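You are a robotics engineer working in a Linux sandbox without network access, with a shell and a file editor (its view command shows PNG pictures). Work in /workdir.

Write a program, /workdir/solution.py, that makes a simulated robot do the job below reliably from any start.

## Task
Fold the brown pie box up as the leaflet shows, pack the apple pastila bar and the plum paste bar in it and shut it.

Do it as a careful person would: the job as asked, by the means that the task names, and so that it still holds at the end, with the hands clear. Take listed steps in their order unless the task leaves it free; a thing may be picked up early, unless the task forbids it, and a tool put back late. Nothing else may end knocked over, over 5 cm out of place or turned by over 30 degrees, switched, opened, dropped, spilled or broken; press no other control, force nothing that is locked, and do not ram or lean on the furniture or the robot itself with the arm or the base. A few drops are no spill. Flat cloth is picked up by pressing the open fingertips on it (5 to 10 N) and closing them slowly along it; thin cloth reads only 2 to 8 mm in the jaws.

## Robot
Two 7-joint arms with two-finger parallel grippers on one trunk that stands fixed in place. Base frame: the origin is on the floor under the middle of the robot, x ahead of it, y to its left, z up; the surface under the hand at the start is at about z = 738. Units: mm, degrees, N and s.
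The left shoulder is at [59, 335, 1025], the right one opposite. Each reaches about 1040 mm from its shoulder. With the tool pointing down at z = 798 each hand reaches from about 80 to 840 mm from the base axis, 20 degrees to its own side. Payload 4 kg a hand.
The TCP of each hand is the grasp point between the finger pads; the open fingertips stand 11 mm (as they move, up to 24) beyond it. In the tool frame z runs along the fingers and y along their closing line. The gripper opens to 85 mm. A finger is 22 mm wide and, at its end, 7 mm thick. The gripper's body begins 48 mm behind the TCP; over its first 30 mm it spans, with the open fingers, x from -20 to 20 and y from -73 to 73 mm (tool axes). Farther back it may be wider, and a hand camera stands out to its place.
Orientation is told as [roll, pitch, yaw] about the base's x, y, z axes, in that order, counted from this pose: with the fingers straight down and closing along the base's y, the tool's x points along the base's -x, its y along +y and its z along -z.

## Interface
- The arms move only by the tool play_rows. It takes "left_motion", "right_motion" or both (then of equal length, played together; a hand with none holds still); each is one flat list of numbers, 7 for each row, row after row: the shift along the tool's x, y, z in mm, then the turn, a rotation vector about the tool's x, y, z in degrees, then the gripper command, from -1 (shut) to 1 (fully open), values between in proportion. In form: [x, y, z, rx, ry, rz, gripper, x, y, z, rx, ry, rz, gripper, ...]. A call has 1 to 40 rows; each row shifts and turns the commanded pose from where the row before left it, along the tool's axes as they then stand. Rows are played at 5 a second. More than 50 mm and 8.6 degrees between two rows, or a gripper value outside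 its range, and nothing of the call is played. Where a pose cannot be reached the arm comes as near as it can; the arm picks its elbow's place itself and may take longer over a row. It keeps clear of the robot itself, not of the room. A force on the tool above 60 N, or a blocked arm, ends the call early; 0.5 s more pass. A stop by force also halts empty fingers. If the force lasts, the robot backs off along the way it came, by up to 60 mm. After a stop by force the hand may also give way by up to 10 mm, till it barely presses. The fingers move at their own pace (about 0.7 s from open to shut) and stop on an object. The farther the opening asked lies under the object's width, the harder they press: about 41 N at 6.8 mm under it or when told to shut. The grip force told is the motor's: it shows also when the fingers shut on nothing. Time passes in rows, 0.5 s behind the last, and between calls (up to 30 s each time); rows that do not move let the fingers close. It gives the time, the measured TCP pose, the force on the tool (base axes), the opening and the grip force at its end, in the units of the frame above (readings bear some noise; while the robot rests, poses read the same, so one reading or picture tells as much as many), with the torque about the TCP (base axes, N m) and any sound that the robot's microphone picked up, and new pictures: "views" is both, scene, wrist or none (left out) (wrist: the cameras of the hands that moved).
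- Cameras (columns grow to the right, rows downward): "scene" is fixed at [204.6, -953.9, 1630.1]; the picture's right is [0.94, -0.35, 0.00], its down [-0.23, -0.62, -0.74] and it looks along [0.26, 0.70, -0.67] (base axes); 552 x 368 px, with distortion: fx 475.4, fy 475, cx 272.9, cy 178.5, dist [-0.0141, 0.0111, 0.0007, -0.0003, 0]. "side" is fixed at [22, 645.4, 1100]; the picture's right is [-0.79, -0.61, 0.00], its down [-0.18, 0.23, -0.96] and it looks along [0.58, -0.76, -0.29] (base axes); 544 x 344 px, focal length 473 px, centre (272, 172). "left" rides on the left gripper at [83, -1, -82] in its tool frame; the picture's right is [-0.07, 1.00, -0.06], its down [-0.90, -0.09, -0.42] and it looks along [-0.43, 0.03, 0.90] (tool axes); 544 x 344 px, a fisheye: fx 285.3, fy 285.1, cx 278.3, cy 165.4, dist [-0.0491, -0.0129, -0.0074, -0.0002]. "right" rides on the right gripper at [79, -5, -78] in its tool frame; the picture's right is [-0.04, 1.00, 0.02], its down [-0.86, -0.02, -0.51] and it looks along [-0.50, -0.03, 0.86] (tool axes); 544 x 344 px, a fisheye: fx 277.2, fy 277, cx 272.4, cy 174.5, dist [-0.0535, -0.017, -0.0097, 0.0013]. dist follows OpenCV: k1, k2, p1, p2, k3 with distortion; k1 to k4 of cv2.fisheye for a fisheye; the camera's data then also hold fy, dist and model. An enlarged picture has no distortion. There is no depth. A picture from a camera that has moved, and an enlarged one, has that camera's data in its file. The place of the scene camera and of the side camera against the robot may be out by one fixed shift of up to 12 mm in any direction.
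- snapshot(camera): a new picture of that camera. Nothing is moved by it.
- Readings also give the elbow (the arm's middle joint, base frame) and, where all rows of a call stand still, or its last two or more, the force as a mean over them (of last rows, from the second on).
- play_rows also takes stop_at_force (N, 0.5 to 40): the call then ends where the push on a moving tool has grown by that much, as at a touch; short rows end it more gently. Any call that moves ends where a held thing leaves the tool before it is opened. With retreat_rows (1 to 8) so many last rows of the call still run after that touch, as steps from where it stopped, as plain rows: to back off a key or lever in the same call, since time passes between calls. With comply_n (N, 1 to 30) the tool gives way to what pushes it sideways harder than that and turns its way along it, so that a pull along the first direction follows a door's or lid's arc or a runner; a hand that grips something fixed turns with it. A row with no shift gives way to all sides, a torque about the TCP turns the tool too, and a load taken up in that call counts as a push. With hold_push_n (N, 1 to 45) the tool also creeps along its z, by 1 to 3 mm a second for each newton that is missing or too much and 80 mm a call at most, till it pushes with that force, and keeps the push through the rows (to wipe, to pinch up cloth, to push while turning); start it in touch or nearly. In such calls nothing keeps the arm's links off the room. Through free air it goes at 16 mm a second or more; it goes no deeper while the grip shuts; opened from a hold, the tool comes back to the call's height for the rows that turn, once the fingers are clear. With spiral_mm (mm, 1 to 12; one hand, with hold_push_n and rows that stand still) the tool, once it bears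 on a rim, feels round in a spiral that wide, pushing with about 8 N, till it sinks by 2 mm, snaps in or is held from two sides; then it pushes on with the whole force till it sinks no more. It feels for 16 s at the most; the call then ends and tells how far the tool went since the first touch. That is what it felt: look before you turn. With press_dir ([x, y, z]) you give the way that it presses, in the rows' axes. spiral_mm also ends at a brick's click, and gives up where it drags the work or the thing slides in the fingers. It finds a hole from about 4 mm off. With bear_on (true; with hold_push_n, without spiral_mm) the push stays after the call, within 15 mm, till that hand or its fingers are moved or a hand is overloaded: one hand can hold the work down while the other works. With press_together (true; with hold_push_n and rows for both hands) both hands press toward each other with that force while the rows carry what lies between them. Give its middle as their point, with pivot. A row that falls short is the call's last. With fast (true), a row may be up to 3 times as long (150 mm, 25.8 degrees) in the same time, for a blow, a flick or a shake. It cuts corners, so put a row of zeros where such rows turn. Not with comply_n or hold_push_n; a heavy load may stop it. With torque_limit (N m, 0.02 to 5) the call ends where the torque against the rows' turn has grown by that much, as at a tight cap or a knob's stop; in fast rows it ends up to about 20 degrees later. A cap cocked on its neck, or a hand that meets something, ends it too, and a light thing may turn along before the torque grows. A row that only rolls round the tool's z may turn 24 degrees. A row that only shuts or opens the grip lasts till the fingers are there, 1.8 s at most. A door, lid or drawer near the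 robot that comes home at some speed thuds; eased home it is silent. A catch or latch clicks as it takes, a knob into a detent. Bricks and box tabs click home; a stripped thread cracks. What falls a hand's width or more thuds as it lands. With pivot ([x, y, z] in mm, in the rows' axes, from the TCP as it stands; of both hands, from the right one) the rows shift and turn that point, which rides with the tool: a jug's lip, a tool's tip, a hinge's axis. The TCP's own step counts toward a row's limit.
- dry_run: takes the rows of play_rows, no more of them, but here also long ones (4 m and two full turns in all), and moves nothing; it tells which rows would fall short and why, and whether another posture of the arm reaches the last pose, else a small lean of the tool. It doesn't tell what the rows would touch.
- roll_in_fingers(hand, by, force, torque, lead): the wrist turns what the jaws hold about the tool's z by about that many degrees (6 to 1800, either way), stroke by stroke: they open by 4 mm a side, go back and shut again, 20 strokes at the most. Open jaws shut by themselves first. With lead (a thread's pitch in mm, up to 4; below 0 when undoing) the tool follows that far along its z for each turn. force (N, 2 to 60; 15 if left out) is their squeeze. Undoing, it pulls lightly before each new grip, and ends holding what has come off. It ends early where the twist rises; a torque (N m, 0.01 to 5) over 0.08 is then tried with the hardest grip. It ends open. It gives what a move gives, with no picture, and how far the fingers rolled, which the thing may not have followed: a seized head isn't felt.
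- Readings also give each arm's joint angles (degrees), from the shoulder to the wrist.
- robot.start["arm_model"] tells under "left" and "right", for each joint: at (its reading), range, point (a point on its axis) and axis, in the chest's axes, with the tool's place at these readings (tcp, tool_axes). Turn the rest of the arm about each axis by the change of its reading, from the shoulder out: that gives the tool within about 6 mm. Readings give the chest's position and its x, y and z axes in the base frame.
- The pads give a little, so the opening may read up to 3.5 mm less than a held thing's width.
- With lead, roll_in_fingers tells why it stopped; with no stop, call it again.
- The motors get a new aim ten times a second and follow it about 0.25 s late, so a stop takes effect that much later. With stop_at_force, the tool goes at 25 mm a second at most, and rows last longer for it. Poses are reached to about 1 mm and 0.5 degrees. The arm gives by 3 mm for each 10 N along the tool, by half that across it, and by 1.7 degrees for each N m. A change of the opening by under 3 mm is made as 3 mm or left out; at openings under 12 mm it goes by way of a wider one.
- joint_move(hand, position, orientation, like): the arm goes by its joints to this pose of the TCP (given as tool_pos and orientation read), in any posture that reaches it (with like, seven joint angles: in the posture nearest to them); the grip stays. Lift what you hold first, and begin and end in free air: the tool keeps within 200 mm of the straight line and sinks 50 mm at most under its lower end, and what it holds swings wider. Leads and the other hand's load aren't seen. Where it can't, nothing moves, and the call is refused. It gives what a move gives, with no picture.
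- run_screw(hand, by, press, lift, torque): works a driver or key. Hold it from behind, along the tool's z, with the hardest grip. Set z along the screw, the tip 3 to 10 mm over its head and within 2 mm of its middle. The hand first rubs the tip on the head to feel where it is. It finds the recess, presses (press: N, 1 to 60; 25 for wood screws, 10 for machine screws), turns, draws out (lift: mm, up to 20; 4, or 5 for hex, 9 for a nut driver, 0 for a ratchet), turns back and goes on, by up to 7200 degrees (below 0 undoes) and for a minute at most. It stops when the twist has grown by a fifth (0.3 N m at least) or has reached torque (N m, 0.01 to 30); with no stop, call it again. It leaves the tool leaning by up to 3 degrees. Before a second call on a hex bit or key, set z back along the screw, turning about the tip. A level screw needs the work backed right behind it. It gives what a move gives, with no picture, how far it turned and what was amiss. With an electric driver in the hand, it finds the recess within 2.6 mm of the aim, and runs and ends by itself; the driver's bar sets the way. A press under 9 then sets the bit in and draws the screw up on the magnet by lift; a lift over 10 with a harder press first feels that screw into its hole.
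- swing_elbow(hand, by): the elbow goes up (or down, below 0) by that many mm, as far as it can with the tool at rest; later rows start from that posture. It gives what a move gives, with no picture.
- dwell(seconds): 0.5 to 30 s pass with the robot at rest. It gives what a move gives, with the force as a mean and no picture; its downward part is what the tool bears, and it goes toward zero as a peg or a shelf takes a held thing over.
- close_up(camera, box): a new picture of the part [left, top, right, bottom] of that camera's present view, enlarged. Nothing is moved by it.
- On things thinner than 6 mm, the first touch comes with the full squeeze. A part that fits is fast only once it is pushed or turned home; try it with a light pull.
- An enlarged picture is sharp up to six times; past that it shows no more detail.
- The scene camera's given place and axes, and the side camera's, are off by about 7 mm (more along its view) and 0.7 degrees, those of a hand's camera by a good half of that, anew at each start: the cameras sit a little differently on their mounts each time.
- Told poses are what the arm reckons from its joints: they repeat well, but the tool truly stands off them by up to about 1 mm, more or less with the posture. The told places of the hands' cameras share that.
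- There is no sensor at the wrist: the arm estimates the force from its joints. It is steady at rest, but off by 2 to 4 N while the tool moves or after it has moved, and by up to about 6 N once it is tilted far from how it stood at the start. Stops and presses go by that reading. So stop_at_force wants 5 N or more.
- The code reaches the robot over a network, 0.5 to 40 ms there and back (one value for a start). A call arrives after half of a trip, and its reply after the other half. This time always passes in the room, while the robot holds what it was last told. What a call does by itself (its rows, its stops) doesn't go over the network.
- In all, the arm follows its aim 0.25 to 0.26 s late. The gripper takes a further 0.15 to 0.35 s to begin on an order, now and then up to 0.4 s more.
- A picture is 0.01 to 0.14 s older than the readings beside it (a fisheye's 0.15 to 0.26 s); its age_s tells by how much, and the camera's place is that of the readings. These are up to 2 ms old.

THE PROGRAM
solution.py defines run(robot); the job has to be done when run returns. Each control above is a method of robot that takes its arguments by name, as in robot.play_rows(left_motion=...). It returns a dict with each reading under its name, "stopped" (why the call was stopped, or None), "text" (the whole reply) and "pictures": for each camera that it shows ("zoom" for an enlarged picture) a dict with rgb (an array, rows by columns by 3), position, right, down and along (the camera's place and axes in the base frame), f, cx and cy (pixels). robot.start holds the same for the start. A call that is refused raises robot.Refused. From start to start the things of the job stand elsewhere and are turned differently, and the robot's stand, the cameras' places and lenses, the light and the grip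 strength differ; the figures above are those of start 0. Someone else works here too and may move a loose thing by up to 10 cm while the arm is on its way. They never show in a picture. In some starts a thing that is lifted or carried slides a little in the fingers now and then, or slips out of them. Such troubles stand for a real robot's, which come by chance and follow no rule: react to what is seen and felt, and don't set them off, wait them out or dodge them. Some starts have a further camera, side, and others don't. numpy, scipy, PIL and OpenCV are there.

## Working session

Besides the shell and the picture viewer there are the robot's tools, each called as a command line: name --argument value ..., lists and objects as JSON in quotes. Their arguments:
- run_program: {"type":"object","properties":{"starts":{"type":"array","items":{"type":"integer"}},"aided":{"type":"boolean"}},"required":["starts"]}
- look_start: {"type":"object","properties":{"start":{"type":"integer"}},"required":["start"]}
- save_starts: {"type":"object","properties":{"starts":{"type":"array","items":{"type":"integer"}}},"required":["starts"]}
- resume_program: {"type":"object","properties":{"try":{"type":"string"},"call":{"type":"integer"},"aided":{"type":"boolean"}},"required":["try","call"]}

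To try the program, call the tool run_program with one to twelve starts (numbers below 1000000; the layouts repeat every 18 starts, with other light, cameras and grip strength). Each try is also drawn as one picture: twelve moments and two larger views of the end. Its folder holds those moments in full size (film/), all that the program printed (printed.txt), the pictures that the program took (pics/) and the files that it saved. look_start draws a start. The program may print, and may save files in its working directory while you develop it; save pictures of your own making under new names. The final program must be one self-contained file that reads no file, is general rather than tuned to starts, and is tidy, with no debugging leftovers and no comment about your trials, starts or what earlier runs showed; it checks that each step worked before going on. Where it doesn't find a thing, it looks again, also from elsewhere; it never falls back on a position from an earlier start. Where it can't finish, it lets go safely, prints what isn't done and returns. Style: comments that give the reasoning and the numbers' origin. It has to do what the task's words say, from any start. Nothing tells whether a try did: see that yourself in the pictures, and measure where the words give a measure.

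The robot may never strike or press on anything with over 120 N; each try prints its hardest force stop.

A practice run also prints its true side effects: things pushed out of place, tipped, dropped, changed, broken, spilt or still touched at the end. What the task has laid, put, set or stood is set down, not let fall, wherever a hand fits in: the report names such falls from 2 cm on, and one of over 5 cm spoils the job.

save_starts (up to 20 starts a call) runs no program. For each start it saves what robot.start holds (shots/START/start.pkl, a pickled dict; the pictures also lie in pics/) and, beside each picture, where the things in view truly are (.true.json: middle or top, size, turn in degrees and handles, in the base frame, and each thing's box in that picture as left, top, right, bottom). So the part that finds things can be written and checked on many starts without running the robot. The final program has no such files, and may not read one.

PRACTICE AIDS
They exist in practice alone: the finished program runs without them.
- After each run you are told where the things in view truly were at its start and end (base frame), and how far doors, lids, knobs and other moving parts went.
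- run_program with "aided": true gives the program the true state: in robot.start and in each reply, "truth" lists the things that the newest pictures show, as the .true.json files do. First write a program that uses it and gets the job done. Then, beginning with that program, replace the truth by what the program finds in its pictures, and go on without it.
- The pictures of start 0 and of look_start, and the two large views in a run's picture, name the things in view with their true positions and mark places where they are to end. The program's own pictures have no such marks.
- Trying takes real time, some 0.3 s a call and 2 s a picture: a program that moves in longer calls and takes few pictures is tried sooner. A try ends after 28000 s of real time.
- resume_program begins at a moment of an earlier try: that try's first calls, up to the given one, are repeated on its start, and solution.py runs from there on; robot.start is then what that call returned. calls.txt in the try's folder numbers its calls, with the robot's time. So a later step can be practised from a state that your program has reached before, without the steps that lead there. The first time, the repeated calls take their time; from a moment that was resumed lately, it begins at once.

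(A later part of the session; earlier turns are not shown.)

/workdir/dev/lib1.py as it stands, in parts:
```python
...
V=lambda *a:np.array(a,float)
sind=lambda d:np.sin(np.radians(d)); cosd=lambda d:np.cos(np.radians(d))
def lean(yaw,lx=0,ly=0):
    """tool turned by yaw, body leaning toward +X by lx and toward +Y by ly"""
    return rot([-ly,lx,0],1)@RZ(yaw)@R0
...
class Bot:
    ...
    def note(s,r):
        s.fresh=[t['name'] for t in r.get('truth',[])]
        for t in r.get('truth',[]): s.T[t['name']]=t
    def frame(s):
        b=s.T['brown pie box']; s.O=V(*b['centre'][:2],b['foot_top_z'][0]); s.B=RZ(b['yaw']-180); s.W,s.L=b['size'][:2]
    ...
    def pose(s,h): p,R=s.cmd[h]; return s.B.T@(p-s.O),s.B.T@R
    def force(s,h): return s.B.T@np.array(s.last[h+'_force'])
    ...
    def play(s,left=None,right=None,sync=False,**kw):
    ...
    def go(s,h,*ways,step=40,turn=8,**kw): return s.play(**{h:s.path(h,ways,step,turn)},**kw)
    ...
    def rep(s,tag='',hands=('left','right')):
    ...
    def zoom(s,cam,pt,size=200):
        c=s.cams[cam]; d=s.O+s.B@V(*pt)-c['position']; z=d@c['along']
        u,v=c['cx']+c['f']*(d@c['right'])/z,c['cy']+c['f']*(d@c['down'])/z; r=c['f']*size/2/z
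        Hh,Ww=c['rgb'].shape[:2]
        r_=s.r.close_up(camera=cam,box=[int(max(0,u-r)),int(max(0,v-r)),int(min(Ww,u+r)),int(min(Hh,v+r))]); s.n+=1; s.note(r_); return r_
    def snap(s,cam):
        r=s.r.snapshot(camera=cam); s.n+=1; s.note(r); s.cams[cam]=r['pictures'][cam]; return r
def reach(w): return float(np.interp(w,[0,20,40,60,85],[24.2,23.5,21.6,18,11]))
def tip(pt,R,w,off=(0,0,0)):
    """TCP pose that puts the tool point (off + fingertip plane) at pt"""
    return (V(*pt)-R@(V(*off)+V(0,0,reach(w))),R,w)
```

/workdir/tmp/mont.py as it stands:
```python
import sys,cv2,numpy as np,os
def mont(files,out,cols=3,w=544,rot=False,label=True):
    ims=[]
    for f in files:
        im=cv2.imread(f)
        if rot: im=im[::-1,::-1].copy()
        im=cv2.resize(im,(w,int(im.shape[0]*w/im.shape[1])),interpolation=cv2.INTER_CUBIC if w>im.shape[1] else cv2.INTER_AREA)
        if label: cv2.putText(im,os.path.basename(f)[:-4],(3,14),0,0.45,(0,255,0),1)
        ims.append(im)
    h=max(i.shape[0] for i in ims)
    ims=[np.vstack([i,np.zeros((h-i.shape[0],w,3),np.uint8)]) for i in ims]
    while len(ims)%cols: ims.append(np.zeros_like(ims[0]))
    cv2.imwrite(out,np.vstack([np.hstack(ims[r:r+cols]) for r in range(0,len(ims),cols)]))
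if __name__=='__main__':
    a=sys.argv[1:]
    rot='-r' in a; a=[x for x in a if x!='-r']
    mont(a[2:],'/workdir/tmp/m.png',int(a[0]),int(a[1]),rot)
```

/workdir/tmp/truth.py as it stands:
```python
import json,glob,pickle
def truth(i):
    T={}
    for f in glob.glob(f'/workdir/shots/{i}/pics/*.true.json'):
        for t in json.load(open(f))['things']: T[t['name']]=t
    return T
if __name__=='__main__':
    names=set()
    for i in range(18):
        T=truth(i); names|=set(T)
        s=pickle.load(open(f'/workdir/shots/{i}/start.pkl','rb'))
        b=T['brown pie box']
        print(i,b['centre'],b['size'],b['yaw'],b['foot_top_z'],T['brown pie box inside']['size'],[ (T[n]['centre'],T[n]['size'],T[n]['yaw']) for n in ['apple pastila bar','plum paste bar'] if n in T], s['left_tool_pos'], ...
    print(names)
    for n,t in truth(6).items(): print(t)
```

resume_program --try "008_start16" --call 3 --aided true

```text
start 16: the program ran to its end; ended at 78 s after 67 calls; force stops 0; side effects: pie box is still touched; picture: runs/009_start16/film.png
truly, at the start (base frame, mm): brown pie box middle [550.0, -223.0, 742.0], turned 166.0 degrees; apple pastila bar middle [498.0, 128.0, 761.0], turned 167.0 degrees; brown pie box inside top [550.0, -225.0, 743.0], turned 166.0 degrees; plum paste bar middle [519.0, 204.0, 761.0], turned 170.0 degrees; sweets board middle [517.0, 166.0, 747.0], turned 75.0 degrees; brown pie box right side middle [450.0, -199.0, 742.0], turned to -0.0 degrees (shut 90.0, open 0.0); brown pie box right back ear middle [424.0, -306.0, 742.0], turned to 0.0 degrees (shut 90.0, open 0.0); brown pie box back wall middle [524.0, -333.0, 742.0], turned to -0.0 degrees (shut 90.0, open 0.0); brown pie box right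 front ear middle [476.0, -93.0, 742.0], turned to -0.0 degrees (shut 90.0, open 0.0); brown pie box left side middle [651.0, -248.0, 742.0], turned to -0.0 degrees (shut 90.0, open 0.0); brown pie box front wall middle [577.0, -114.0, 742.0], turned to -0.0 degrees (shut 90.0, open 0.0); brown pie box left back ear middle [625.0, -354.0, 742.0], turned to 0.0 degrees (shut 90.0, open 0.0); brown pie box right lid wing middle [408.0, -420.0, 742.0], turned to 0.0 degrees (shut 90.0, open 0.0); brown pie box lid middle [499.0, -438.0, 742.0], turned to 0.0 degrees (shut 90.0, open 0.0); brown pie box wall top middle [584.0, -82.0, 742.0], turned to -0.0 degrees (shut 90.0, open 0.0); brown pie box inner wall middle [592.0, -51.0, 742.0], turned to 0.0 degrees (shut 90.0, open 0.0)
truly, at the end (base frame, mm): brown pie box middle [552.0, -225.0, 742.0], turned 166.0 degrees; apple pastila bar middle [498.0, 128.0, 761.0], turned 167.0 degrees; brown pie box inside top [552.0, -227.0, 743.0], turned 166.0 degrees; plum paste bar middle [519.0, 204.0, 761.0], turned 170.0 degrees; brown pie box right side middle [452.0, -201.0, 742.0], turned to 0.0 degrees (shut 90.0, open 0.0); brown pie box left side middle [653.0, -250.0, 742.0], turned to 0.0 degrees (shut 90.0, open 0.0); brown pie box front wall middle [579.0, -116.0, 742.0], turned to 0.0 degrees (shut 90.0, open 0.0); brown pie box left front ear middle [678.0, -144.0, 742.0], turned to 0.0 degrees (shut 90.0, open 0.0); brown pie box wall top middle [587.0, -84.0, 742.0], turned to -0.0 degrees (shut 90.0, open 0.0); brown pie box right front ear middle [478.0, -95.0, 742.0], turned to 0.0 degrees (shut 90.0, open 0.0); brown pie box right back ear middle [426.0, -308.0, 742.0], turned to 0.0 degrees (shut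 90.0, open 0.0); brown pie box back wall middle [526.0, -335.0, 742.0], turned to 0.0 degrees (shut 90.0, open 0.0); brown pie box inner wall middle [594.0, -53.0, 742.0], turned to -0.0 degrees (shut 90.0, open 0.0); brown pie box left back ear middle [626.0, -356.0, 742.0], turned to 0.0 degrees (shut 90.0, open 0.0); brown pie box right lid wing middle [410.0, -421.0, 742.0], turned to 0.0 degrees (shut 90.0, open 0.0); brown pie box lid middle [500.0, -440.0, 742.0], turned to -0.0 degrees (shut 90.0, open 0.0)
truly, parts that move: brown pie box right side turns from 90 (shut) to 0 (open) degrees: -0 at the start, -0 to -0 on the way, 0 at the end; brown pie box right back ear turns from 90 (shut) to 0 (open) degrees: 0 at the start, 0 to 0 on the way, 0 at the end; brown pie box back wall turns from 90 (shut) to 0 (open) degrees: -0 at the start, -0 to -0 on the way, 0 at the end; brown pie box right front ear turns from 90 (shut) to 0 (open) degrees: -0 at the start, -0 to -0 on the way, 0 at the end; brown pie box left side turns from 90 (shut) to 0 (open) degrees: -0 at the start, -0 to -0 on the way, 0 at the end; brown pie box front wall turns from 90 (shut) to 0 (open) degrees: -0 at the start, -0 to -0 on the way, 0 at the end; brown pie box left back ear turns from 90 (shut) to 0 (open) degrees: 0 at the start, 0 to 0 on the way, 0 at the end; brown pie box right lid wing turns from 90 (shut) to 0 (open) degrees: 0 at the start, 0 to 0 on the way, 0 at the end
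5 hold | l p[19.9 25.4 17.3] e[0.6 -0.3 7.6] r0.1 F[-5.2 2.0 9.4] g85.5 |  box[0, 0, 2] y166 t0
tip [-1.36362038e+02  2.49770956e-02  2.18119977e+00]
13 in | r p[-120.0 0.4 26.8] e[-0.9 0.4 0.5] r0.1 F[-3.2 2.0 3.1] g24.8 |  box[0, 0, 2] y166 t0
14 in | r p[-119.2 0.3 27.6] e[-1.2 0.3 1.3] r0.2 F[-3.3 1.4 5.5] g24.8 |  box[0, 0, 2] y166 t0
15 in | r p[-118.7 0.6 27.7] e[-1.6 0.6 1.4] r0.4 F[-4.0 0.8 6.2] g25.1 |  box[0, 0, 2] y166 t0
16 in | r p[-118.1 0.7 27.7] e[-2.0 0.6 1.4] r0.3 F[-4.5 1.5 5.8] g25.1 |  box[0, 0, 2] y166 t0
17 in | r p[-116.7 0.7 27.8] e[-1.7 0.7 1.5] r0.3 F[-4.7 1.4 5.3] g25.1 |  box[0, 0, 2] y166 t0
18 in | r p[-116.6 0.7 27.8] e[-2.6 0.7 1.5] r0.3 F[-4.7 1.5 5.3] g25.1 |  box[0, 0, 2] y166 t0
radius 50.362037908972496
20 arc3 | r p[-114.7 -0.0 28.5] e[-0.8 -0.0 -0.4] r0.1 F[-1.1 1.5 -0.8] g24.4 |  box[0, 0, 2] y166 t0
21 arc6 | r p[-114.8 0.7 30.7] e[-1.0 0.7 -0.8] r0.1 F[0.2 1.0 -0.4] g24.4 |  box[0, 0, 2] y166 t0
22 arc10 | r p[-114.0 0.2 34.6] e[-0.8 0.2 -0.4] r0.1 F[0.2 1.2 -0.8] g24.4 |  box[0, 0, 2] y166 t0
26 hold | l p[20.8 24.9 17.6] e[0.6 -0.2 7.6] r0.1 F[-6.0 2.4 9.0] g85.5 |  box[1, -1, 2] y166 t0
tip [-1.37164309e+02  1.32287223e-01  4.20111988e+00]
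radius 51.164309255957306
41 arc3 | r p[-113.1 0.0 29.9] e[0.0 0.0 -0.3] r0.5 F[-0.6 2.2 -0.4] g24.4 |  box[1, -1, 2] y166 t0
42 arc6 | r p[-113.8 0.4 32.5] e[-0.9 0.4 -0.4] r0.4 F[-0.5 1.4 -0.5] g24.4 |  box[1, -1, 2] y166 t0
43 arc10 | r p[-112.8 0.2 36.1] e[-0.4 0.2 -0.3] r0.4 F[0.2 0.0 -1.0] g24.4 |  box[1, -1, 2] y166 t0
47 hold | l p[20.7 25.2 17.5] e[1.0 -0.4 7.6] r0.1 F[-6.5 3.5 9.5] g85.5 |  box[0, 0, 2] y166 t0
tip [-136.75076844   -0.24179518    6.48963393]
radius 50.75076843657965
62 arc3 | r p[-111.3 0.5 31.1] e[-0.6 0.5 -0.2] r0.3 F[-0.3 0.8 -1.2] g24.4 |  box[0, 0, 2] y166 t0
63 arc6 | r p[-111.2 -0.0 33.6] e[-0.7 -0.0 -0.4] r0.3 F[-0.4 0.3 -2.1] g24.4 |  box[0, 0, 2] y166 t0
64 arc10 | r p[-111.2 0.6 37.4] e[-1.1 0.6 -0.1] r0.3 F[0.2 0.0 -0.9] g24.4 |  box[0, 0, 2] y166 t0
65 off | r p[-130.7 0.1 57.4] e[-0.7 0.1 -0.1] r0.3 F[0.5 2.7 -2.6] g24.4 |  box[0, 0, 2] y166 t0
65 dwell | r p[-130.6 -0.1 57.2] e[-0.5 -0.1 -0.3] r0.3 F[0.4 2.7 -2.4] g24.4 |  box[0, 0, 2] y166 t0
```

```bash
cd /workdir/runs/009_start16; cd pics; python3 /workdir/tmp/mont.py 2 600 *zoom.png
```

```text
(no output)
```

View /workdir/tmp/m.png

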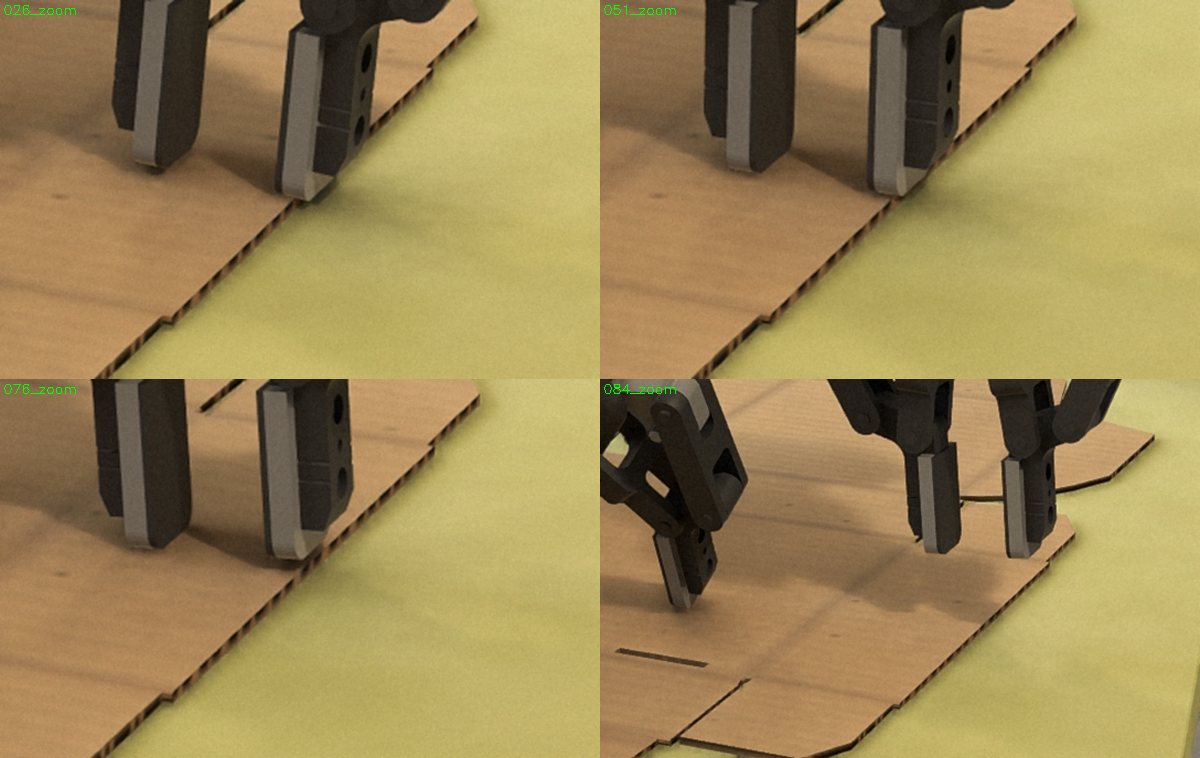

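```bash
cd /workdir; cat dev/lib1.py > solution.py; cat >> solution.py <<'E'
def run(robot):
    b=Bot(robot); b.frame(); W,L,H=b.W,b.L,58; b.snap('side')
    for yaw,ln,w,off in [(90,-4,60,(0,30,0)),(90,0,0,(0,-7,0)),(90,8,0,(0,-7,0)),(0,0,0,(-11,0,0))]:
        b.frame(); print('----',yaw,ln,w)
        RR=lean(yaw,ln,0)
        b.go('right',tip((-W/2-H-4,0,10),RR,w,off)); b.play(right=[b.pose('right')]*3)
        b.go('right',tip((-W/2-H-4,0,-5),RR,w,off),step=2,stop_at_force=6)
        p,RL=b.pose('left'); b.play(left=[(p+V(0,0,-15),RL)]*2); b.play(left=[b.pose('left')]*2); b.rep('hold',['left'])
        p,R=b.pose('right'); q=p+R@(V(*off)+V(0,0,reach(w))); print('tip',q.round(1))
        for i in range(10):
            p,R=b.pose('right'); b.play(right=[(p+V(1,0,0),R)]*3)
            if b.force('right')[0]<-4: b.rep('in',['right'])
            if b.force('right')[0]<-8: break
        b.zoom('side',(-W/2-H,0,10),80)
        p,R=b.pose('right'); q=p+R@(V(*off)+V(0,0,reach(w))); r=-(q[0]+W/2); print('radius',r)
        for a in [3,6,10,20,30,40,50]:
            b.go('right',tip((-W/2-r*cosd(a),0,q[2]+r*sind(a)),RR,w,off),step=2); b.rep(f'arc{a}',['right'])
            if a in(20,50): b.zoom('side',(-W/2-H/2,0,30),140)
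            if b.T['brown pie box right side']['now']<a-5.5: break
        if a>10: break
    p,R=b.pose('right'); b.go('right',(p+V(-20,0,20),R),step=5); b.rep('off',['right'])
    b.last=robot.dwell(seconds=5); b.note(b.last); b.rep('dwell',['right'])
E
```

```text
(no output)
```

resume_program --try "008_start16" --call 3 --aided true

```text
start 16: the program ran to its end; ended at 35 s after 24 calls; force stops 0; side effects: pie box is still touched; picture: runs/010_start16/film.png
truly, at the start (base frame, mm): brown pie box middle [550.0, -223.0, 742.0], turned 166.0 degrees; apple pastila bar middle [498.0, 128.0, 761.0], turned 167.0 degrees; brown pie box inside top [550.0, -225.0, 743.0], turned 166.0 degrees; plum paste bar middle [519.0, 204.0, 761.0], turned 170.0 degrees; sweets board middle [517.0, 166.0, 747.0], turned 75.0 degrees; brown pie box right side middle [450.0, -199.0, 742.0], turned to -0.0 degrees (shut 90.0, open 0.0); brown pie box right back ear middle [424.0, -306.0, 742.0], turned to 0.0 degrees (shut 90.0, open 0.0); brown pie box back wall middle [524.0, -333.0, 742.0], turned to -0.0 degrees (shut 90.0, open 0.0); brown pie box right front ear middle [476.0, -93.0, 742.0], turned to -0.0 degrees (shut 90.0, open 0.0); brown pie box left side middle [651.0, -248.0, 742.0], turned to -0.0 degrees (shut 90.0, open 0.0); brown pie box front wall middle [577.0, -114.0, 742.0], turned to -0.0 degrees (shut 90.0, open 0.0); brown pie box left back ear middle [625.0, -354.0, 742.0], turned to 0.0 degrees (shut 90.0, open 0.0); brown pie box right lid wing middle [408.0, -420.0, 742.0], turned to 0.0 degrees (shut 90.0, open 0.0); brown pie box lid middle [499.0, -438.0, 742.0], turned to 0.0 degrees (shut 90.0, open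 0.0); brown pie box wall top middle [584.0, -82.0, 742.0], turned to -0.0 degrees (shut 90.0, open 0.0); brown pie box inner wall middle [592.0, -51.0, 742.0], turned to 0.0 degrees (shut 90.0, open 0.0)
truly, at the end (base frame, mm): brown pie box middle [555.0, -226.0, 742.0], turned 167.0 degrees; apple pastila bar middle [498.0, 128.0, 761.0], turned 167.0 degrees; brown pie box inside top [554.0, -228.0, 743.0], turned 167.0 degrees; plum paste bar middle [519.0, 204.0, 761.0], turned 170.0 degrees; brown pie box right side middle [454.0, -203.0, 742.0], turned to 0.0 degrees (shut 90.0, open 0.0); brown pie box left side middle [655.0, -250.0, 742.0], turned to 0.0 degrees (shut 90.0, open 0.0); brown pie box front wall middle [581.0, -117.0, 742.0], turned to 0.0 degrees (shut 90.0, open 0.0); brown pie box left front ear middle [680.0, -144.0, 742.0], turned to 0.0 degrees (shut 90.0, open 0.0); brown pie box wall top middle [588.0, -85.0, 742.0], turned to -0.0 degrees (shut 90.0, open 0.0); brown pie box right front ear middle [480.0, -97.0, 742.0], turned to 0.0 degrees (shut 90.0, open 0.0); brown pie box right back ear middle [429.0, -309.0, 742.0], turned to 0.0 degrees (shut 90.0, open 0.0); brown pie box back wall middle [529.0, -336.0, 742.0], turned to 0.0 degrees (shut 90.0, open 0.0); brown pie box inner wall middle [596.0, -54.0, 742.0], turned to -0.0 degrees (shut 90.0, open 0.0); brown pie box left back ear middle [630.0, -357.0, 742.0], turned to 0.0 degrees (shut 90.0, open 0.0); brown pie box right lid wing middle [413.0, -423.0, 742.0], turned to 0.0 degrees (shut 90.0, open 0.0); brown pie box lid middle [504.0, -441.0, 742.0], turned to -0.0 degrees (shut 90.0, open 0.0)
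truly, parts that move: brown pie box right side turns from 90 (shut) to 0 (open) degrees: -0 at the start, -0 to 7.6 on the way, 0 at the end; brown pie box right back ear turns from 90 (shut) to 0 (open) degrees: 0 at the start, 0 to 0 on the way, 0 at the end; brown pie box back wall turns from 90 (shut) to 0 (open) degrees: -0 at the start, -0 to -0 on the way, 0 at the end; brown pie box right front ear turns from 90 (shut) to 0 (open) degrees: -0 at the start, -0 to -0 on the way, 0 at the end; brown pie box left side turns from 90 (shut) to 0 (open) degrees: -0 at the start, -0 to -0 on the way, 0 at the end; brown pie box front wall turns from 90 (shut) to 0 (open) degrees: -0 at the start, -0 to -0 on the way, 0 at the end; brown pie box left back ear turns from 90 (shut) to 0 (open) degrees: 0 at the start, 0 to 0 on the way, 0 at the end; brown pie box right lid wing turns from 90 (shut) to 0 (open) degrees: 0 at the start, 0 to 0 on the way, 0 at the end
---- 90 -4 60
6 hold | l p[21.1 24.6 17.2] e[1.8 -1.1 14.5] r0.2 F[-7.0 1.9 17.3] g85.5 |  box[1, -1, 2] y166 t0
tip [-136.1    0.6    1.3]
14 in | r p[-100.7 0.2 21.1] e[-1.4 -0.3 -0.1] r0.1 F[-4.1 0.3 1.5] g61.1 |  box[1, -1, 2] y166 t0
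15 in | r p[-99.9 0.1 21.1] e[-1.6 -0.4 -0.1] r0.3 F[-5.2 0.5 0.3] g61.1 |  box[2, -1, 2] y166 t0
16 in | r p[-99.4 -0.3 21.3] e[-2.0 -0.9 0.1] r0.3 F[-4.5 0.9 0.1] g61.1 |  box[3, -1, 2] y167 t0
radius 52.06275583244782
18 arc3 | r p[-99.3 -0.2 22.7] e[-2.0 -0.2 -1.3] r0.3 F[-4.8 2.1 -2.4] g61.1 | ns=2 box[3, -1, 2] y167 t0
19 arc6 | r p[-99.1 -0.4 25.8] e[-1.9 -0.4 -0.9] r0.2 F[-5.5 2.0 -4.4] g61.1 | ns=4 box[3, -1, 2] y167 t0
20 arc10 | r p[-98.5 -0.4 29.0] e[-1.9 -0.4 -1.3] r0.2 F[-4.5 1.9 -3.8] g61.1 | ns=8 box[3, -1, 2] y167 t0
21 arc20 | r p[-94.6 -0.4 38.5] e[-0.4 -0.4 -0.6] r0.4 F[-0.9 0.1 -1.7] g60.4 |  box[4, -1, 2] y167 t0
23 off | r p[-113.8 -0.8 59.1] e[0.5 -0.8 -0.0] r0.5 F[1.0 -0.0 -0.3] g60.4 |  box[4, -1, 2] y167 t0
23 dwell | r p[-114.0 -0.6 59.0] e[0.2 -0.6 -0.1] r0.4 F[0.7 -0.0 -0.4] g60.4 |  box[4, -1, 2] y167 t0
```

```bash
cd /workdir; cat dev/lib1.py > solution.py; cat >> solution.py <<'E'
def run(robot):
    b=Bot(robot); b.frame(); W,L,H=b.W,b.L,58; b.snap('side')
    for yaw,ln,w,off in [(90,-4,60,(0,30,0)),(90,0,0,(0,-7,0)),(90,8,0,(0,-7,0))]:
        b.frame(); print('----',yaw,ln,w)
        RR=lean(yaw,ln,0); Y=20
        b.go('right',tip((-W/2-H-4,Y,10),RR,w,off)); b.play(right=[b.pose('right')]*3)
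        b.go('right',tip((-W/2-H-4,Y,-5),RR,w,off),step=2,stop_at_force=6)
        p,RL=b.pose('left'); b.play(left=[(p+V(0,0,-22),RL)]*2); b.play(left=[b.pose('left')]*2); b.rep('hold',['left'])
        for i in range(8):
            p,R=b.pose('right'); b.play(right=[(p+V(2,0,0),R)]*3)
            if b.force('right')[0]<-4: b.rep('in',['right'])
            if b.force('right')[0]<-12: break
        b.rep('in',['left'])
        b.zoom('side',(-W/2-H,Y,10),80)
        p,R=b.pose('right'); q=p+R@(V(*off)+V(0,0,reach(w))); r=-(q[0]+W/2); print('radius',r)
        for a in [5,10,15,20,30,40,50]:
            b.go('right',tip((-W/2-r*cosd(a),Y,q[2]+r*sind(a)),RR,w,off),step=2); b.rep(f'arc{a}',['right'])
            if a in(20,50): b.zoom('side',(-W/2-H/2,Y,30),140)
            if b.T['brown pie box right side']['now']<a-9: break
        if a>20: break
    p,R=b.pose('right'); b.go('right',(p+V(-20,0,20),R),step=5); b.rep('off',['right'])
    b.last=robot.dwell(seconds=5); b.note(b.last); b.rep('dwell',['right'])
E
```

```text
(no output)
```

resume_program --try "008_start16" --call 3 --aided true

```text
start 16: the program ran to its end; ended at 52 s after 39 calls; force stops 0; side effects: pie box is still touched; picture: runs/011_start16/film.png
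truly, at the start (base frame, mm): brown pie box middle [550.0, -223.0, 742.0], turned 166.0 degrees; apple pastila bar middle [498.0, 128.0, 761.0], turned 167.0 degrees; brown pie box inside top [550.0, -225.0, 743.0], turned 166.0 degrees; plum paste bar middle [519.0, 204.0, 761.0], turned 170.0 degrees; sweets board middle [517.0, 166.0, 747.0], turned 75.0 degrees; brown pie box right side middle [450.0, -199.0, 742.0], turned to -0.0 degrees (shut 90.0, open 0.0); brown pie box right back ear middle [424.0, -306.0, 742.0], turned to 0.0 degrees (shut 90.0, open 0.0); brown pie box back wall middle [524.0, -333.0, 742.0], turned to -0.0 degrees (shut 90.0, open 0.0); brown pie box right front ear middle [476.0, -93.0, 742.0], turned to -0.0 degrees (shut 90.0, open 0.0); brown pie box left side middle [651.0, -248.0, 742.0], turned to -0.0 degrees (shut 90.0, open 0.0); brown pie box front wall middle [577.0, -114.0, 742.0], turned to -0.0 degrees (shut 90.0, open 0.0); brown pie box left back ear middle [625.0, -354.0, 742.0], turned to 0.0 degrees (shut 90.0, open 0.0); brown pie box right lid wing middle [408.0, -420.0, 742.0], turned to 0.0 degrees (shut 90.0, open 0.0); brown pie box lid middle [499.0, -438.0, 742.0], turned to 0.0 degrees (shut 90.0, open 0.0); brown pie box wall top middle [584.0, -82.0, 742.0], turned to -0.0 degrees (shut 90.0, open 0.0); brown pie box inner wall middle [592.0, -51.0, 742.0], turned to 0.0 degrees (shut 90.0, open 0.0)
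truly, at the end (base frame, mm): brown pie box middle [559.0, -229.0, 742.0], turned 166.0 degrees; apple pastila bar middle [498.0, 128.0, 761.0], turned 167.0 degrees; brown pie box inside top [559.0, -231.0, 743.0], turned 166.0 degrees; plum paste bar middle [519.0, 204.0, 761.0], turned 170.0 degrees; brown pie box right side middle [459.0, -204.0, 744.0], turned to 3.7 degrees (shut 90.0, open 0.0); brown pie box left side middle [659.0, -254.0, 742.0], turned to 0.0 degrees (shut 90.0, open 0.0); brown pie box front wall middle [586.0, -119.0, 742.0], turned to 0.0 degrees (shut 90.0, open 0.0); brown pie box right front ear middle [485.0, -98.0, 744.0], turned to 0.0 degrees (shut 90.0, open 0.0); brown pie box left front ear middle [686.0, -148.0, 742.0], turned to 0.0 degrees (shut 90.0, open 0.0); brown pie box wall top middle [594.0, -88.0, 742.0], turned to -0.0 degrees (shut 90.0, open 0.0); brown pie box back wall middle [532.0, -339.0, 742.0], turned to 0.0 degrees (shut 90.0, open 0.0); brown pie box inner wall middle [602.0, -57.0, 742.0], turned to -0.0 degrees (shut 90.0, open 0.0); brown pie box right back ear middle [433.0, -311.0, 744.0], turned to 0.0 degrees (shut 90.0, open 0.0); brown pie box left back ear middle [633.0, -360.0, 742.0], turned to 0.0 degrees (shut 90.0, open 0.0); brown pie box lid middle [506.0, -443.0, 742.0], turned to -0.0 degrees (shut 90.0, open 0.0); brown pie box left lid wing middle [595.0, -469.0, 742.0], turned to 0.0 degrees (shut 90.0, open 0.0)
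truly, parts that move: brown pie box right side turns from 90 (shut) to 0 (open) degrees: -0 at the start, -0 to 20.7 on the way, 3.7 at the end; brown pie box right back ear turns from 90 (shut) to 0 (open) degrees: 0 at the start, 0 to 0 on the way, 0 at the end; brown pie box back wall turns from 90 (shut) to 0 (open) degrees: -0 at the start, -0 to -0 on the way, 0 at the end; brown pie box right front ear turns from 90 (shut) to 0 (open) degrees: -0 at the start, -0 to -0 on the way, 0 at the end; brown pie box left side turns from 90 (shut) to 0 (open) degrees: -0 at the start, -0 to -0 on the way, 0 at the end; brown pie box front wall turns from 90 (shut) to 0 (open) degrees: -0 at the start, -0 to -0 on the way, 0 at the end; brown pie box left back ear turns from 90 (shut) to 0 (open) degrees: 0 at the start, 0 to 0 on the way, 0 at the end; brown pie box right lid wing turns from 90 (shut) to 0 (open) degrees: 0 at the start, 0 to 0 on the way, 0 at the end
---- 90 -4 60
6 hold | l p[21.7 24.9 17.4] e[2.5 -0.8 21.3] r0.3 F[-7.3 4.6 26.1] g85.5 |  box[1, -1, 2] y166 t0
14 in | r p[-94.0 20.0 29.7] e[-3.2 -0.2 0.4] r0.6 F[-5.6 -2.4 2.8] g60.4 |  box[2, 0, 2] y166 t0
14 in | l p[21.9 24.8 17.4] e[2.7 -0.9 21.3] r0.5 F[-6.4 4.2 25.6] g85.5 |  box[2, 0, 2] y166 t0
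radius 45.295205637147376
16 arc5 | r p[-92.1 18.8 32.1] e[-1.6 -1.2 -0.8] r0.8 F[-4.4 -3.7 -0.4] g60.1 |  box[2, 0, 2] y166 t0
17 arc10 | r p[-90.7 19.5 36.1] e[-0.8 -0.5 -0.7] r0.8 F[-1.4 -1.8 -2.6] g60.4 |  box[2, 0, 2] y166 t0
---- 90 0 0
22 hold | l p[22.3 23.9 17.4] e[1.8 -1.1 21.5] r0.4 F[-9.6 3.8 25.9] g85.5 |  box[1, -2, 2] y166 t0
27 in | r p[-135.1 19.5 24.2] e[-1.5 0.2 0.0] r0.3 F[-6.2 0.2 3.2] g0.0 |  box[1, -2, 2] y166 t0
28 in | r p[-134.2 19.5 24.4] e[-2.6 0.2 0.2] r0.4 F[-7.1 -0.4 3.9] g0.0 |  box[3, -2, 2] y166 t0
29 in | r p[-133.9 19.5 24.4] e[-4.2 0.2 0.2] r0.5 F[-8.9 -0.5 4.0] g0.0 |  box[3, -2, 2] y166 t0
30 in | r p[-131.8 19.5 24.1] e[-4.2 0.2 -0.1] r0.5 F[-9.1 -0.6 4.4] g0.0 |  box[5, -2, 2] y166 t0
30 in | l p[24.3 23.5 17.1] e[3.9 -1.5 21.2] r0.6 F[-4.8 2.0 25.3] g86.1 |  box[5, -2, 2] y166 t0
radius 46.97890504636118
32 arc5 | r p[-131.0 19.4 25.6] e[-3.2 -0.6 -2.6] r0.5 F[-6.6 -1.1 0.6] g0.0 | ns=1 box[6, -3, 2] y166 t0
33 arc10 | r p[-130.6 19.3 30.0] e[-3.4 -0.7 -2.3] r0.4 F[-7.3 0.0 -1.6] g0.0 | ns=6 box[7, -2, 2] y166 t0
34 arc15 | r p[-130.1 19.4 33.8] e[-3.7 -0.6 -2.5] r0.5 F[-6.7 -0.5 -2.3] g0.0 | ns=10 box[7, -2, 2] y166 t0
35 arc20 | r p[-128.8 19.5 37.2] e[-3.7 -0.5 -3.0] r0.5 F[-8.0 -1.2 -3.1] g0.0 | ns=13 box[7, -2, 2] y166 t0
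37 arc30 | r p[-126.0 19.3 44.9] e[-4.3 -0.7 -2.7] r0.6 F[-9.7 0.3 -1.8] g0.0 | ns=21 box[7, -2, 2] y166 t0
38 off | r p[-141.5 20.2 66.6] e[0.2 0.2 -1.0] r0.2 F[1.3 1.4 -1.4] g0.0 | ns=4 box[7, -2, 2] y166 t0
38 dwell | r p[-141.3 20.0 66.3] e[0.3 0.0 -1.3] r0.2 F[1.3 1.4 -1.4] g0.0 | ns=4 box[7, -2, 2] y166 t0
```

```bash
cd /workdir; head -5 runs/011_start16/calls.txt; tail -4 runs/011_start16/calls.txt; cat dev/lib1.py > solution.py; cat >> solution.py <<'E'
def run(robot):
    b=Bot(robot); b.frame(); W,L,H=b.W,b.L,58; b.snap('side')
    RR=lean(90,0,0); w=0; off=(0,-7,0)
    p,R=b.pose('right'); q=p+R@(V(*off)+V(0,0,reach(w))); Y=q[1]; r=np.hypot(q[0]+W/2,q[2]); a0=np.degrees(np.arctan2(q[2],-(q[0]+W/2))); print(r,a0)
    for a in [30,40,50,60]:
        b.go('right',tip((-W/2-r*cosd(a),Y,r*sind(a)),RR,w,off),step=3); b.rep(f'arc{a}',['right'])
    b.zoom('side',(-W/2-H/2,Y,30),140)
    for a in [60,90,110,120]:
        b.go('right',tip((-W/2-45*cosd(a)-2,Y,45*sind(a)),lean(90,-10,0),w,off),step=5); b.rep(f'to{a}',['right'])
        b.go('right',tip((-W/2-60,Y,40),lean(90,-10,0),w,off),step=10); b.rep('off',['right'])
    for k in range(2):
        b.last=robot.dwell(seconds=15); b.note(b.last); b.rep('dwell',['right'])
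    b.zoom('side',(-W/2,Y,130),340)
E
```

```text
1 2.9 s play_rows
2 4.2 s play_rows
3 6.3 s play_rows
4 6.4 s snapshot
5 7.3 s play_rows
39 43.0 s close_up
40 44.5 s play_rows
41 46.2 s play_rows
42 51.8 s dwell
```

resume_program --try "011_start16" --call 40 --aided true

```text
start 16: the program ran to its end; ended at 100 s after 17 calls; force stops 0; side effects: pie box is still touched; picture: runs/012_start16/film.png
truly, at the start (base frame, mm): brown pie box middle [550.0, -223.0, 742.0], turned 166.0 degrees; apple pastila bar middle [498.0, 128.0, 761.0], turned 167.0 degrees; brown pie box inside top [550.0, -225.0, 743.0], turned 166.0 degrees; plum paste bar middle [519.0, 204.0, 761.0], turned 170.0 degrees; sweets board middle [517.0, 166.0, 747.0], turned 75.0 degrees; brown pie box right side middle [450.0, -199.0, 742.0], turned to -0.0 degrees (shut 90.0, open 0.0); brown pie box right back ear middle [424.0, -306.0, 742.0], turned to 0.0 degrees (shut 90.0, open 0.0); brown pie box back wall middle [524.0, -333.0, 742.0], turned to -0.0 degrees (shut 90.0, open 0.0); brown pie box right front ear middle [476.0, -93.0, 742.0], turned to -0.0 degrees (shut 90.0, open 0.0); brown pie box left side middle [651.0, -248.0, 742.0], turned to -0.0 degrees (shut 90.0, open 0.0); brown pie box front wall middle [577.0, -114.0, 742.0], turned to -0.0 degrees (shut 90.0, open 0.0); brown pie box left back ear middle [625.0, -354.0, 742.0], turned to 0.0 degrees (shut 90.0, open 0.0); brown pie box right lid wing middle [408.0, -420.0, 742.0], turned to 0.0 degrees (shut 90.0, open 0.0); brown pie box lid middle [499.0, -438.0, 742.0], turned to 0.0 degrees (shut 90.0, open 0.0); brown pie box wall top middle [584.0, -82.0, 742.0], turned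 to -0.0 degrees (shut 90.0, open 0.0); brown pie box inner wall middle [592.0, -51.0, 742.0], turned to 0.0 degrees (shut 90.0, open 0.0)
truly, at the end (base frame, mm): brown pie box middle [559.0, -229.0, 742.0], turned 166.0 degrees; apple pastila bar middle [498.0, 128.0, 761.0], turned 167.0 degrees; brown pie box inside top [559.0, -231.0, 743.0], turned 166.0 degrees; plum paste bar middle [519.0, 204.0, 761.0], turned 170.0 degrees; brown pie box right side middle [460.0, -205.0, 750.0], turned to 15.8 degrees (shut 90.0, open 0.0); brown pie box left side middle [660.0, -254.0, 742.0], turned to 0.0 degrees (shut 90.0, open 0.0); brown pie box front wall middle [587.0, -120.0, 742.0], turned to 0.0 degrees (shut 90.0, open 0.0); brown pie box right front ear middle [487.0, -99.0, 750.0], turned to 0.0 degrees (shut 90.0, open 0.0); brown pie box left front ear middle [686.0, -148.0, 742.0], turned to 0.0 degrees (shut 90.0, open 0.0); brown pie box wall top middle [594.0, -88.0, 742.0], turned to -0.0 degrees (shut 90.0, open 0.0); brown pie box back wall middle [532.0, -339.0, 742.0], turned to 0.0 degrees (shut 90.0, open 0.0); brown pie box right back ear middle [434.0, -311.0, 750.0], turned to 0.0 degrees (shut 90.0, open 0.0); brown pie box inner wall middle [602.0, -57.0, 742.0], turned to -0.0 degrees (shut 90.0, open 0.0); brown pie box left back ear middle [633.0, -361.0, 742.0], turned to 0.0 degrees (shut 90.0, open 0.0); brown pie box lid middle [506.0, -443.0, 742.0], turned to -0.0 degrees (shut 90.0, open 0.0); brown pie box right lid wing middle [416.0, -425.0, 742.0], turned to 0.0 degrees (shut 90.0, open 0.0)
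truly, parts that move: brown pie box right side turns from 90 (shut) to 0 (open) degrees: -0 at the start, -0 to 38.7 on the way, 15.8 at the end; brown pie box right back ear turns from 90 (shut) to 0 (open) degrees: 0 at the start, 0 to 0 on the way, 0 at the end; brown pie box back wall turns from 90 (shut) to 0 (open) degrees: -0 at the start, -0 to -0 on the way, 0 at the end; brown pie box right front ear turns from 90 (shut) to 0 (open) degrees: -0 at the start, -0 to -0 on the way, 0 at the end; brown pie box left side turns from 90 (shut) to 0 (open) degrees: -0 at the start, -0 to -0 on the way, 0 at the end; brown pie box front wall turns from 90 (shut) to 0 (open) degrees: -0 at the start, -0 to -0 on the way, 0 at the end; brown pie box left back ear turns from 90 (shut) to 0 (open) degrees: 0 at the start, 0 to 0 on the way, 0 at the end; brown pie box right lid wing turns from 90 (shut) to 0 (open) degrees: 0 at the start, 0 to 0 on the way, 0 at the end
55.990975863435025 21.618019416302047
2 arc30 | r p[-129.1 21.8 53.2] e[0.4 0.1 1.0] r0.4 F[-9.2 0.8 -1.1] g0.0 | ns=29 box[0, 0, 2] y166 t0
3 arc40 | r p[-123.2 22.1 61.6] e[0.7 0.3 1.4] r0.4 F[-7.0 0.5 0.0] g0.0 | ns=39 box[0, 0, 2] y166 t0
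4 arc50 | r p[-113.1 22.3 68.6] e[3.9 0.6 1.5] r0.8 F[0.2 1.0 -0.4] g0.0 | ns=16 box[0, 0, 2] y166 t0
5 arc60 | r p[-104.5 22.0 74.8] e[4.5 0.2 2.1] r0.8 F[-0.9 -0.0 -0.7] g0.0 | ns=16 box[0, 0, 2] y166 t0
7 to60 | r p[-105.1 22.3 63.8] e[4.5 0.6 2.2] r0.7 F[0.2 0.8 0.4] g0.0 | ns=16 box[0, 0, 2] y166 t0
8 off | r p[-140.8 22.0 64.1] e[4.3 0.3 1.5] r0.8 F[1.4 1.0 -1.1] g0.0 | ns=16 box[0, 0, 2] y166 t0
9 to90 | r p[-83.9 22.4 69.6] e[3.2 0.6 2.0] r0.7 F[-0.4 1.6 -0.3] g0.0 | ns=16 box[0, 0, 2] y166 t0
10 off | r p[-141.2 22.3 65.2] e[3.9 0.6 2.6] r0.8 F[1.2 1.7 0.9] g0.0 | ns=16 box[0, 0, 2] y166 t0
11 to110 | r p[-68.6 21.8 67.8] e[3.1 0.0 2.9] r0.7 F[-1.4 1.0 -1.4] g0.0 | ns=16 box[0, 0, 2] y166 t0
12 off | r p[-142.4 22.4 64.0] e[2.7 0.7 1.4] r0.8 F[0.3 0.6 -0.9] g0.0 | ns=16 box[0, 0, 2] y166 t0
13 to120 | r p[-62.2 22.3 63.9] e[2.4 0.6 2.3] r0.5 F[-3.2 0.2 0.1] g0.0 | ns=16 box[0, 0, 2] y166 t0
14 off | r p[-141.4 22.8 64.8] e[3.7 1.0 2.2] r0.8 F[0.6 0.6 0.0] g0.0 | ns=16 box[0, 0, 2] y166 t0
14 dwell | r p[-141.2 22.7 64.7] e[3.9 1.0 2.1] r0.7 F[0.6 0.2 0.1] g0.0 | ns=16 box[0, 0, 2] y166 t0
14 dwell | r p[-141.2 22.7 64.7] e[3.9 1.0 2.1] r0.7 F[0.6 0.6 0.0] g0.0 | ns=16 box[0, 0, 2] y166 t0
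```

```bash
cd /workdir
tail -2 runs/012_start16/calls.txt; cat dev/lib1.py > solution.py; cat >> solution.py <<'E'
def run(robot):
    b=Bot(robot); b.frame(); W,L,H=b.W,b.L,58; b.snap('side')
    RR=lean(90,-45,0); w=0; off=(0,-7,0); Y=20
    b.go('right',tip((-W/2-H-10,Y,40),RR,w,off),tip((-W/2-H-5,Y,11.5),RR,w,off),step=10); b.rep('pre',['right'])
    b.go('right',tip((-W/2-40,Y,12),RR,w,off),step=4); b.rep('under',['right'])
    b.zoom('side',(-W/2-H/2,Y,30),140)
    def at(a,r=42): return tip((-W/2-r*cosd(a)-1.5*sind(a),Y,1.5+r*sind(a)-1.5*cosd(a)),lean(90,np.interp(a,[30,110],[-45,-15]),0),w,off)
    cur=20
    for a in [45,70,90,110,125,140]:
        b.go('right',*[at(x) for x in np.arange(cur,a+1,5)],step=5); b.rep(f'to{a}',['right'])
        cur=max(15,a-60)
        b.go('right',*[at(x) for x in np.arange(a,cur-1,-5)],step=5); b.rep('off',['right'])
    for k in range(2):
        b.last=robot.dwell(seconds=10); b.note(b.last); b.rep('dwell',['right'])
    b.zoom('side',(-W/2,Y,130),340)
E
```

```text
56 99.9 s dwell
57 100.0 s close_up
```

resume_program --try "012_start16" --call 48 --aided true

```text
start 16: the program ran to its end; ended at 116 s after 19 calls; force stops 1, the hardest at 61 N; side effects: pie box is still touched; pie box right side is still touched; picture: runs/013_start16/film.png
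truly, at the start (base frame, mm): brown pie box middle [550.0, -223.0, 742.0], turned 166.0 degrees; apple pastila bar middle [498.0, 128.0, 761.0], turned 167.0 degrees; brown pie box inside top [550.0, -225.0, 743.0], turned 166.0 degrees; plum paste bar middle [519.0, 204.0, 761.0], turned 170.0 degrees; sweets board middle [517.0, 166.0, 747.0], turned 75.0 degrees; brown pie box right side middle [450.0, -199.0, 742.0], turned to -0.0 degrees (shut 90.0, open 0.0); brown pie box right back ear middle [424.0, -306.0, 742.0], turned to 0.0 degrees (shut 90.0, open 0.0); brown pie box back wall middle [524.0, -333.0, 742.0], turned to -0.0 degrees (shut 90.0, open 0.0); brown pie box right front ear middle [476.0, -93.0, 742.0], turned to -0.0 degrees (shut 90.0, open 0.0); brown pie box left side middle [651.0, -248.0, 742.0], turned to -0.0 degrees (shut 90.0, open 0.0); brown pie box front wall middle [577.0, -114.0, 742.0], turned to -0.0 degrees (shut 90.0, open 0.0); brown pie box left back ear middle [625.0, -354.0, 742.0], turned to 0.0 degrees (shut 90.0, open 0.0); brown pie box right lid wing middle [408.0, -420.0, 742.0], turned to 0.0 degrees (shut 90.0, open 0.0); brown pie box lid middle [499.0, -438.0, 742.0], turned to 0.0 degrees (shut 90.0, open 0.0); brown pie box wall top middle [584.0, -82.0, 742.0], turned to -0.0 degrees (shut 90.0, open 0.0); brown pie box inner wall middle [592.0, -51.0, 742.0], turned to 0.0 degrees (shut 90.0, open 0.0)
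truly, at the end (base frame, mm): brown pie box middle [570.0, -231.0, 742.0], turned 166.0 degrees; apple pastila bar middle [498.0, 128.0, 761.0], turned 167.0 degrees; brown pie box inside top [570.0, -232.0, 743.0], turned 166.0 degrees; plum paste bar middle [519.0, 204.0, 761.0], turned 170.0 degrees; brown pie box right side middle [488.0, -211.0, 769.0], turned to 70.3 degrees (shut 90.0, open 0.0); brown pie box front wall middle [597.0, -121.0, 742.0], turned to 0.0 degrees (shut 90.0, open 0.0); brown pie box left side middle [670.0, -255.0, 742.0], turned to 0.0 degrees (shut 90.0, open 0.0); brown pie box right front ear middle [514.0, -105.0, 769.0], turned to 0.0 degrees (shut 90.0, open 0.0); brown pie box wall top middle [605.0, -90.0, 742.0], turned to 0.0 degrees (shut 90.0, open 0.0); brown pie box left front ear middle [696.0, -149.0, 742.0], turned to 0.0 degrees (shut 90.0, open 0.0); brown pie box right back ear middle [462.0, -317.0, 769.0], turned to 0.0 degrees (shut 90.0, open 0.0); brown pie box back wall middle [543.0, -340.0, 742.0], turned to 0.0 degrees (shut 90.0, open 0.0); brown pie box inner wall middle [612.0, -59.0, 742.0], turned to 0.0 degrees (shut 90.0, open 0.0); brown pie box left back ear middle [644.0, -362.0, 742.0], turned to 0.0 degrees (shut 90.0, open 0.0); brown pie box lid middle [517.0, -445.0, 742.0], turned to -0.0 degrees (shut 90.0, open 0.0); brown pie box right lid wing middle [427.0, -426.0, 742.0], turned to 0.0 degrees (shut 90.0, open 0.0)
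truly, parts that move: brown pie box right side turns from 90 (shut) to 0 (open) degrees: -0 at the start, -0 to 103.3 on the way, 70.3 at the end; brown pie box right back ear turns from 90 (shut) to 0 (open) degrees: 0 at the start, 0 to 0 on the way, 0 at the end; brown pie box back wall turns from 90 (shut) to 0 (open) degrees: -0 at the start, -0 to -0 on the way, 0 at the end; brown pie box right front ear turns from 90 (shut) to 0 (open) degrees: -0 at the start, -0 to -0 on the way, 0 at the end; brown pie box left side turns from 90 (shut) to 0 (open) degrees: -0 at the start, -0 to -0 on the way, 0 at the end; brown pie box front wall turns from 90 (shut) to 0 (open) degrees: -0 at the start, -0 to -0 on the way, 0 at the end; brown pie box left back ear turns from 90 (shut) to 0 (open) degrees: 0 at the start, 0 to 0 on the way, 0 at the end; brown pie box right lid wing turns from 90 (shut) to 0 (open) degrees: 0 at the start, 0 to 0 on the way, 0 at the end
2 pre | r p[-158.9 20.6 23.7] e[0.2 0.6 0.0] r0.2 F[2.4 0.5 0.9] g0.0 | ns=16 box[0, 0, 2] y166 t0
3 under | r p[-142.6 21.2 24.9] e[-6.5 1.2 0.7] r0.4 F[-16.6 0.4 5.6] g0.0 | ns=15 box[6, 0, 2] y166 t0
5 to45 | r p[-131.1 21.3 46.1] e[-5.5 1.3 1.7] r0.4 F[-14.6 -0.5 7.8] g0.0 | ns=37 box[6, 0, 2] y166 t0
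6 off | r p[-142.1 21.1 24.3] e[-5.1 1.1 1.2] r0.4 F[-12.5 -0.2 5.1] g0.0 | ns=14 box[6, 0, 2] y166 t0
7 to70 | r p[-113.6 21.2 62.6] e[-5.7 1.2 4.7] r0.2 F[-14.6 -0.0 13.1] g0.0 | ns=58 box[6, 0, 2] y166 t0
8 off | r p[-141.7 21.4 24.8] e[-4.7 1.4 1.7] r0.4 F[-11.2 2.5 5.3] g0.0 | ns=14 box[7, 1, 2] y166 t0
9 to90 | r p[-93.0 21.5 72.4] e[-1.7 1.5 9.2] r0.8 F[-9.9 -0.8 19.9] g0.0 | ns=78 box[7, 1, 2] y166 t0
10 off | r p[-137.3 21.6 35.5] e[-4.1 1.6 2.1] r0.6 F[-11.5 1.5 8.1] g0.0 | ns=26 box[7, 1, 2] y166 t0
11 to110 | r p[-69.8 22.1 73.5] e[4.3 2.1 10.5] r1.2 F[0.1 0.3 19.8] g0.0 | ns=102 box[7, 1, 2] y166 t0
12 off | r p[-125.4 22.2 52.1] e[-3.0 2.2 4.5] r0.2 F[-10.0 0.8 12.3] g0.0 | ns=47 box[7, 1, 2] y166 t0
13 to125 | r p[-68.6 22.4 72.9] e[-4.5 2.4 14.6] r1.0 F[-20.1 -2.8 33.5] g0.0 | ns=103 box[7, 1, 2] y166 t0
14 off | r p[-112.5 22.2 62.3] e[-0.7 2.2 6.5] r0.8 F[-9.7 1.2 16.1] g0.0 | ns=62 box[7, 1, 2] y166 t0
   >> 15 ['stops so far: 1, the hardest at 61 N', 'stopped in row 16 (right hand): the force on the tool passed its limit at 61 N (the readings are from after the stop); the commanded pose is now the measured one']
15 to140 | r p[-65.5 22.3 73.3] e[0.0 0.0 0.0] r0.0 F[-2.9 1.2 4.6] g0.0 | ns=103 box[10, 0, 2] y166 t0
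   >> 16 ['stops so far: 1, the hardest at 61 N']
16 off | r p[-101.5 22.5 67.2] e[-1.7 2.5 6.0] r0.7 F[-4.9 2.4 16.8] g0.0 | ns=72 box[10, 0, 2] y166 t0
16 dwell | r p[-101.6 22.3 66.9] e[-1.9 2.3 5.7] r0.7 F[-4.6 1.7 16.5] g0.0 | ns=71 box[10, 0, 2] y166 t0
16 dwell | r p[-101.7 22.1 66.7] e[-1.9 2.1 5.5] r0.7 F[-4.6 1.4 16.2] g0.0 | ns=70 box[11, 1, 2] y166 t0
```

```bash
cd /workdir/runs/013_start16; cd pics; python3 /workdir/tmp/mont.py 2 700 *zoom.png
```

```text
(no output)
```

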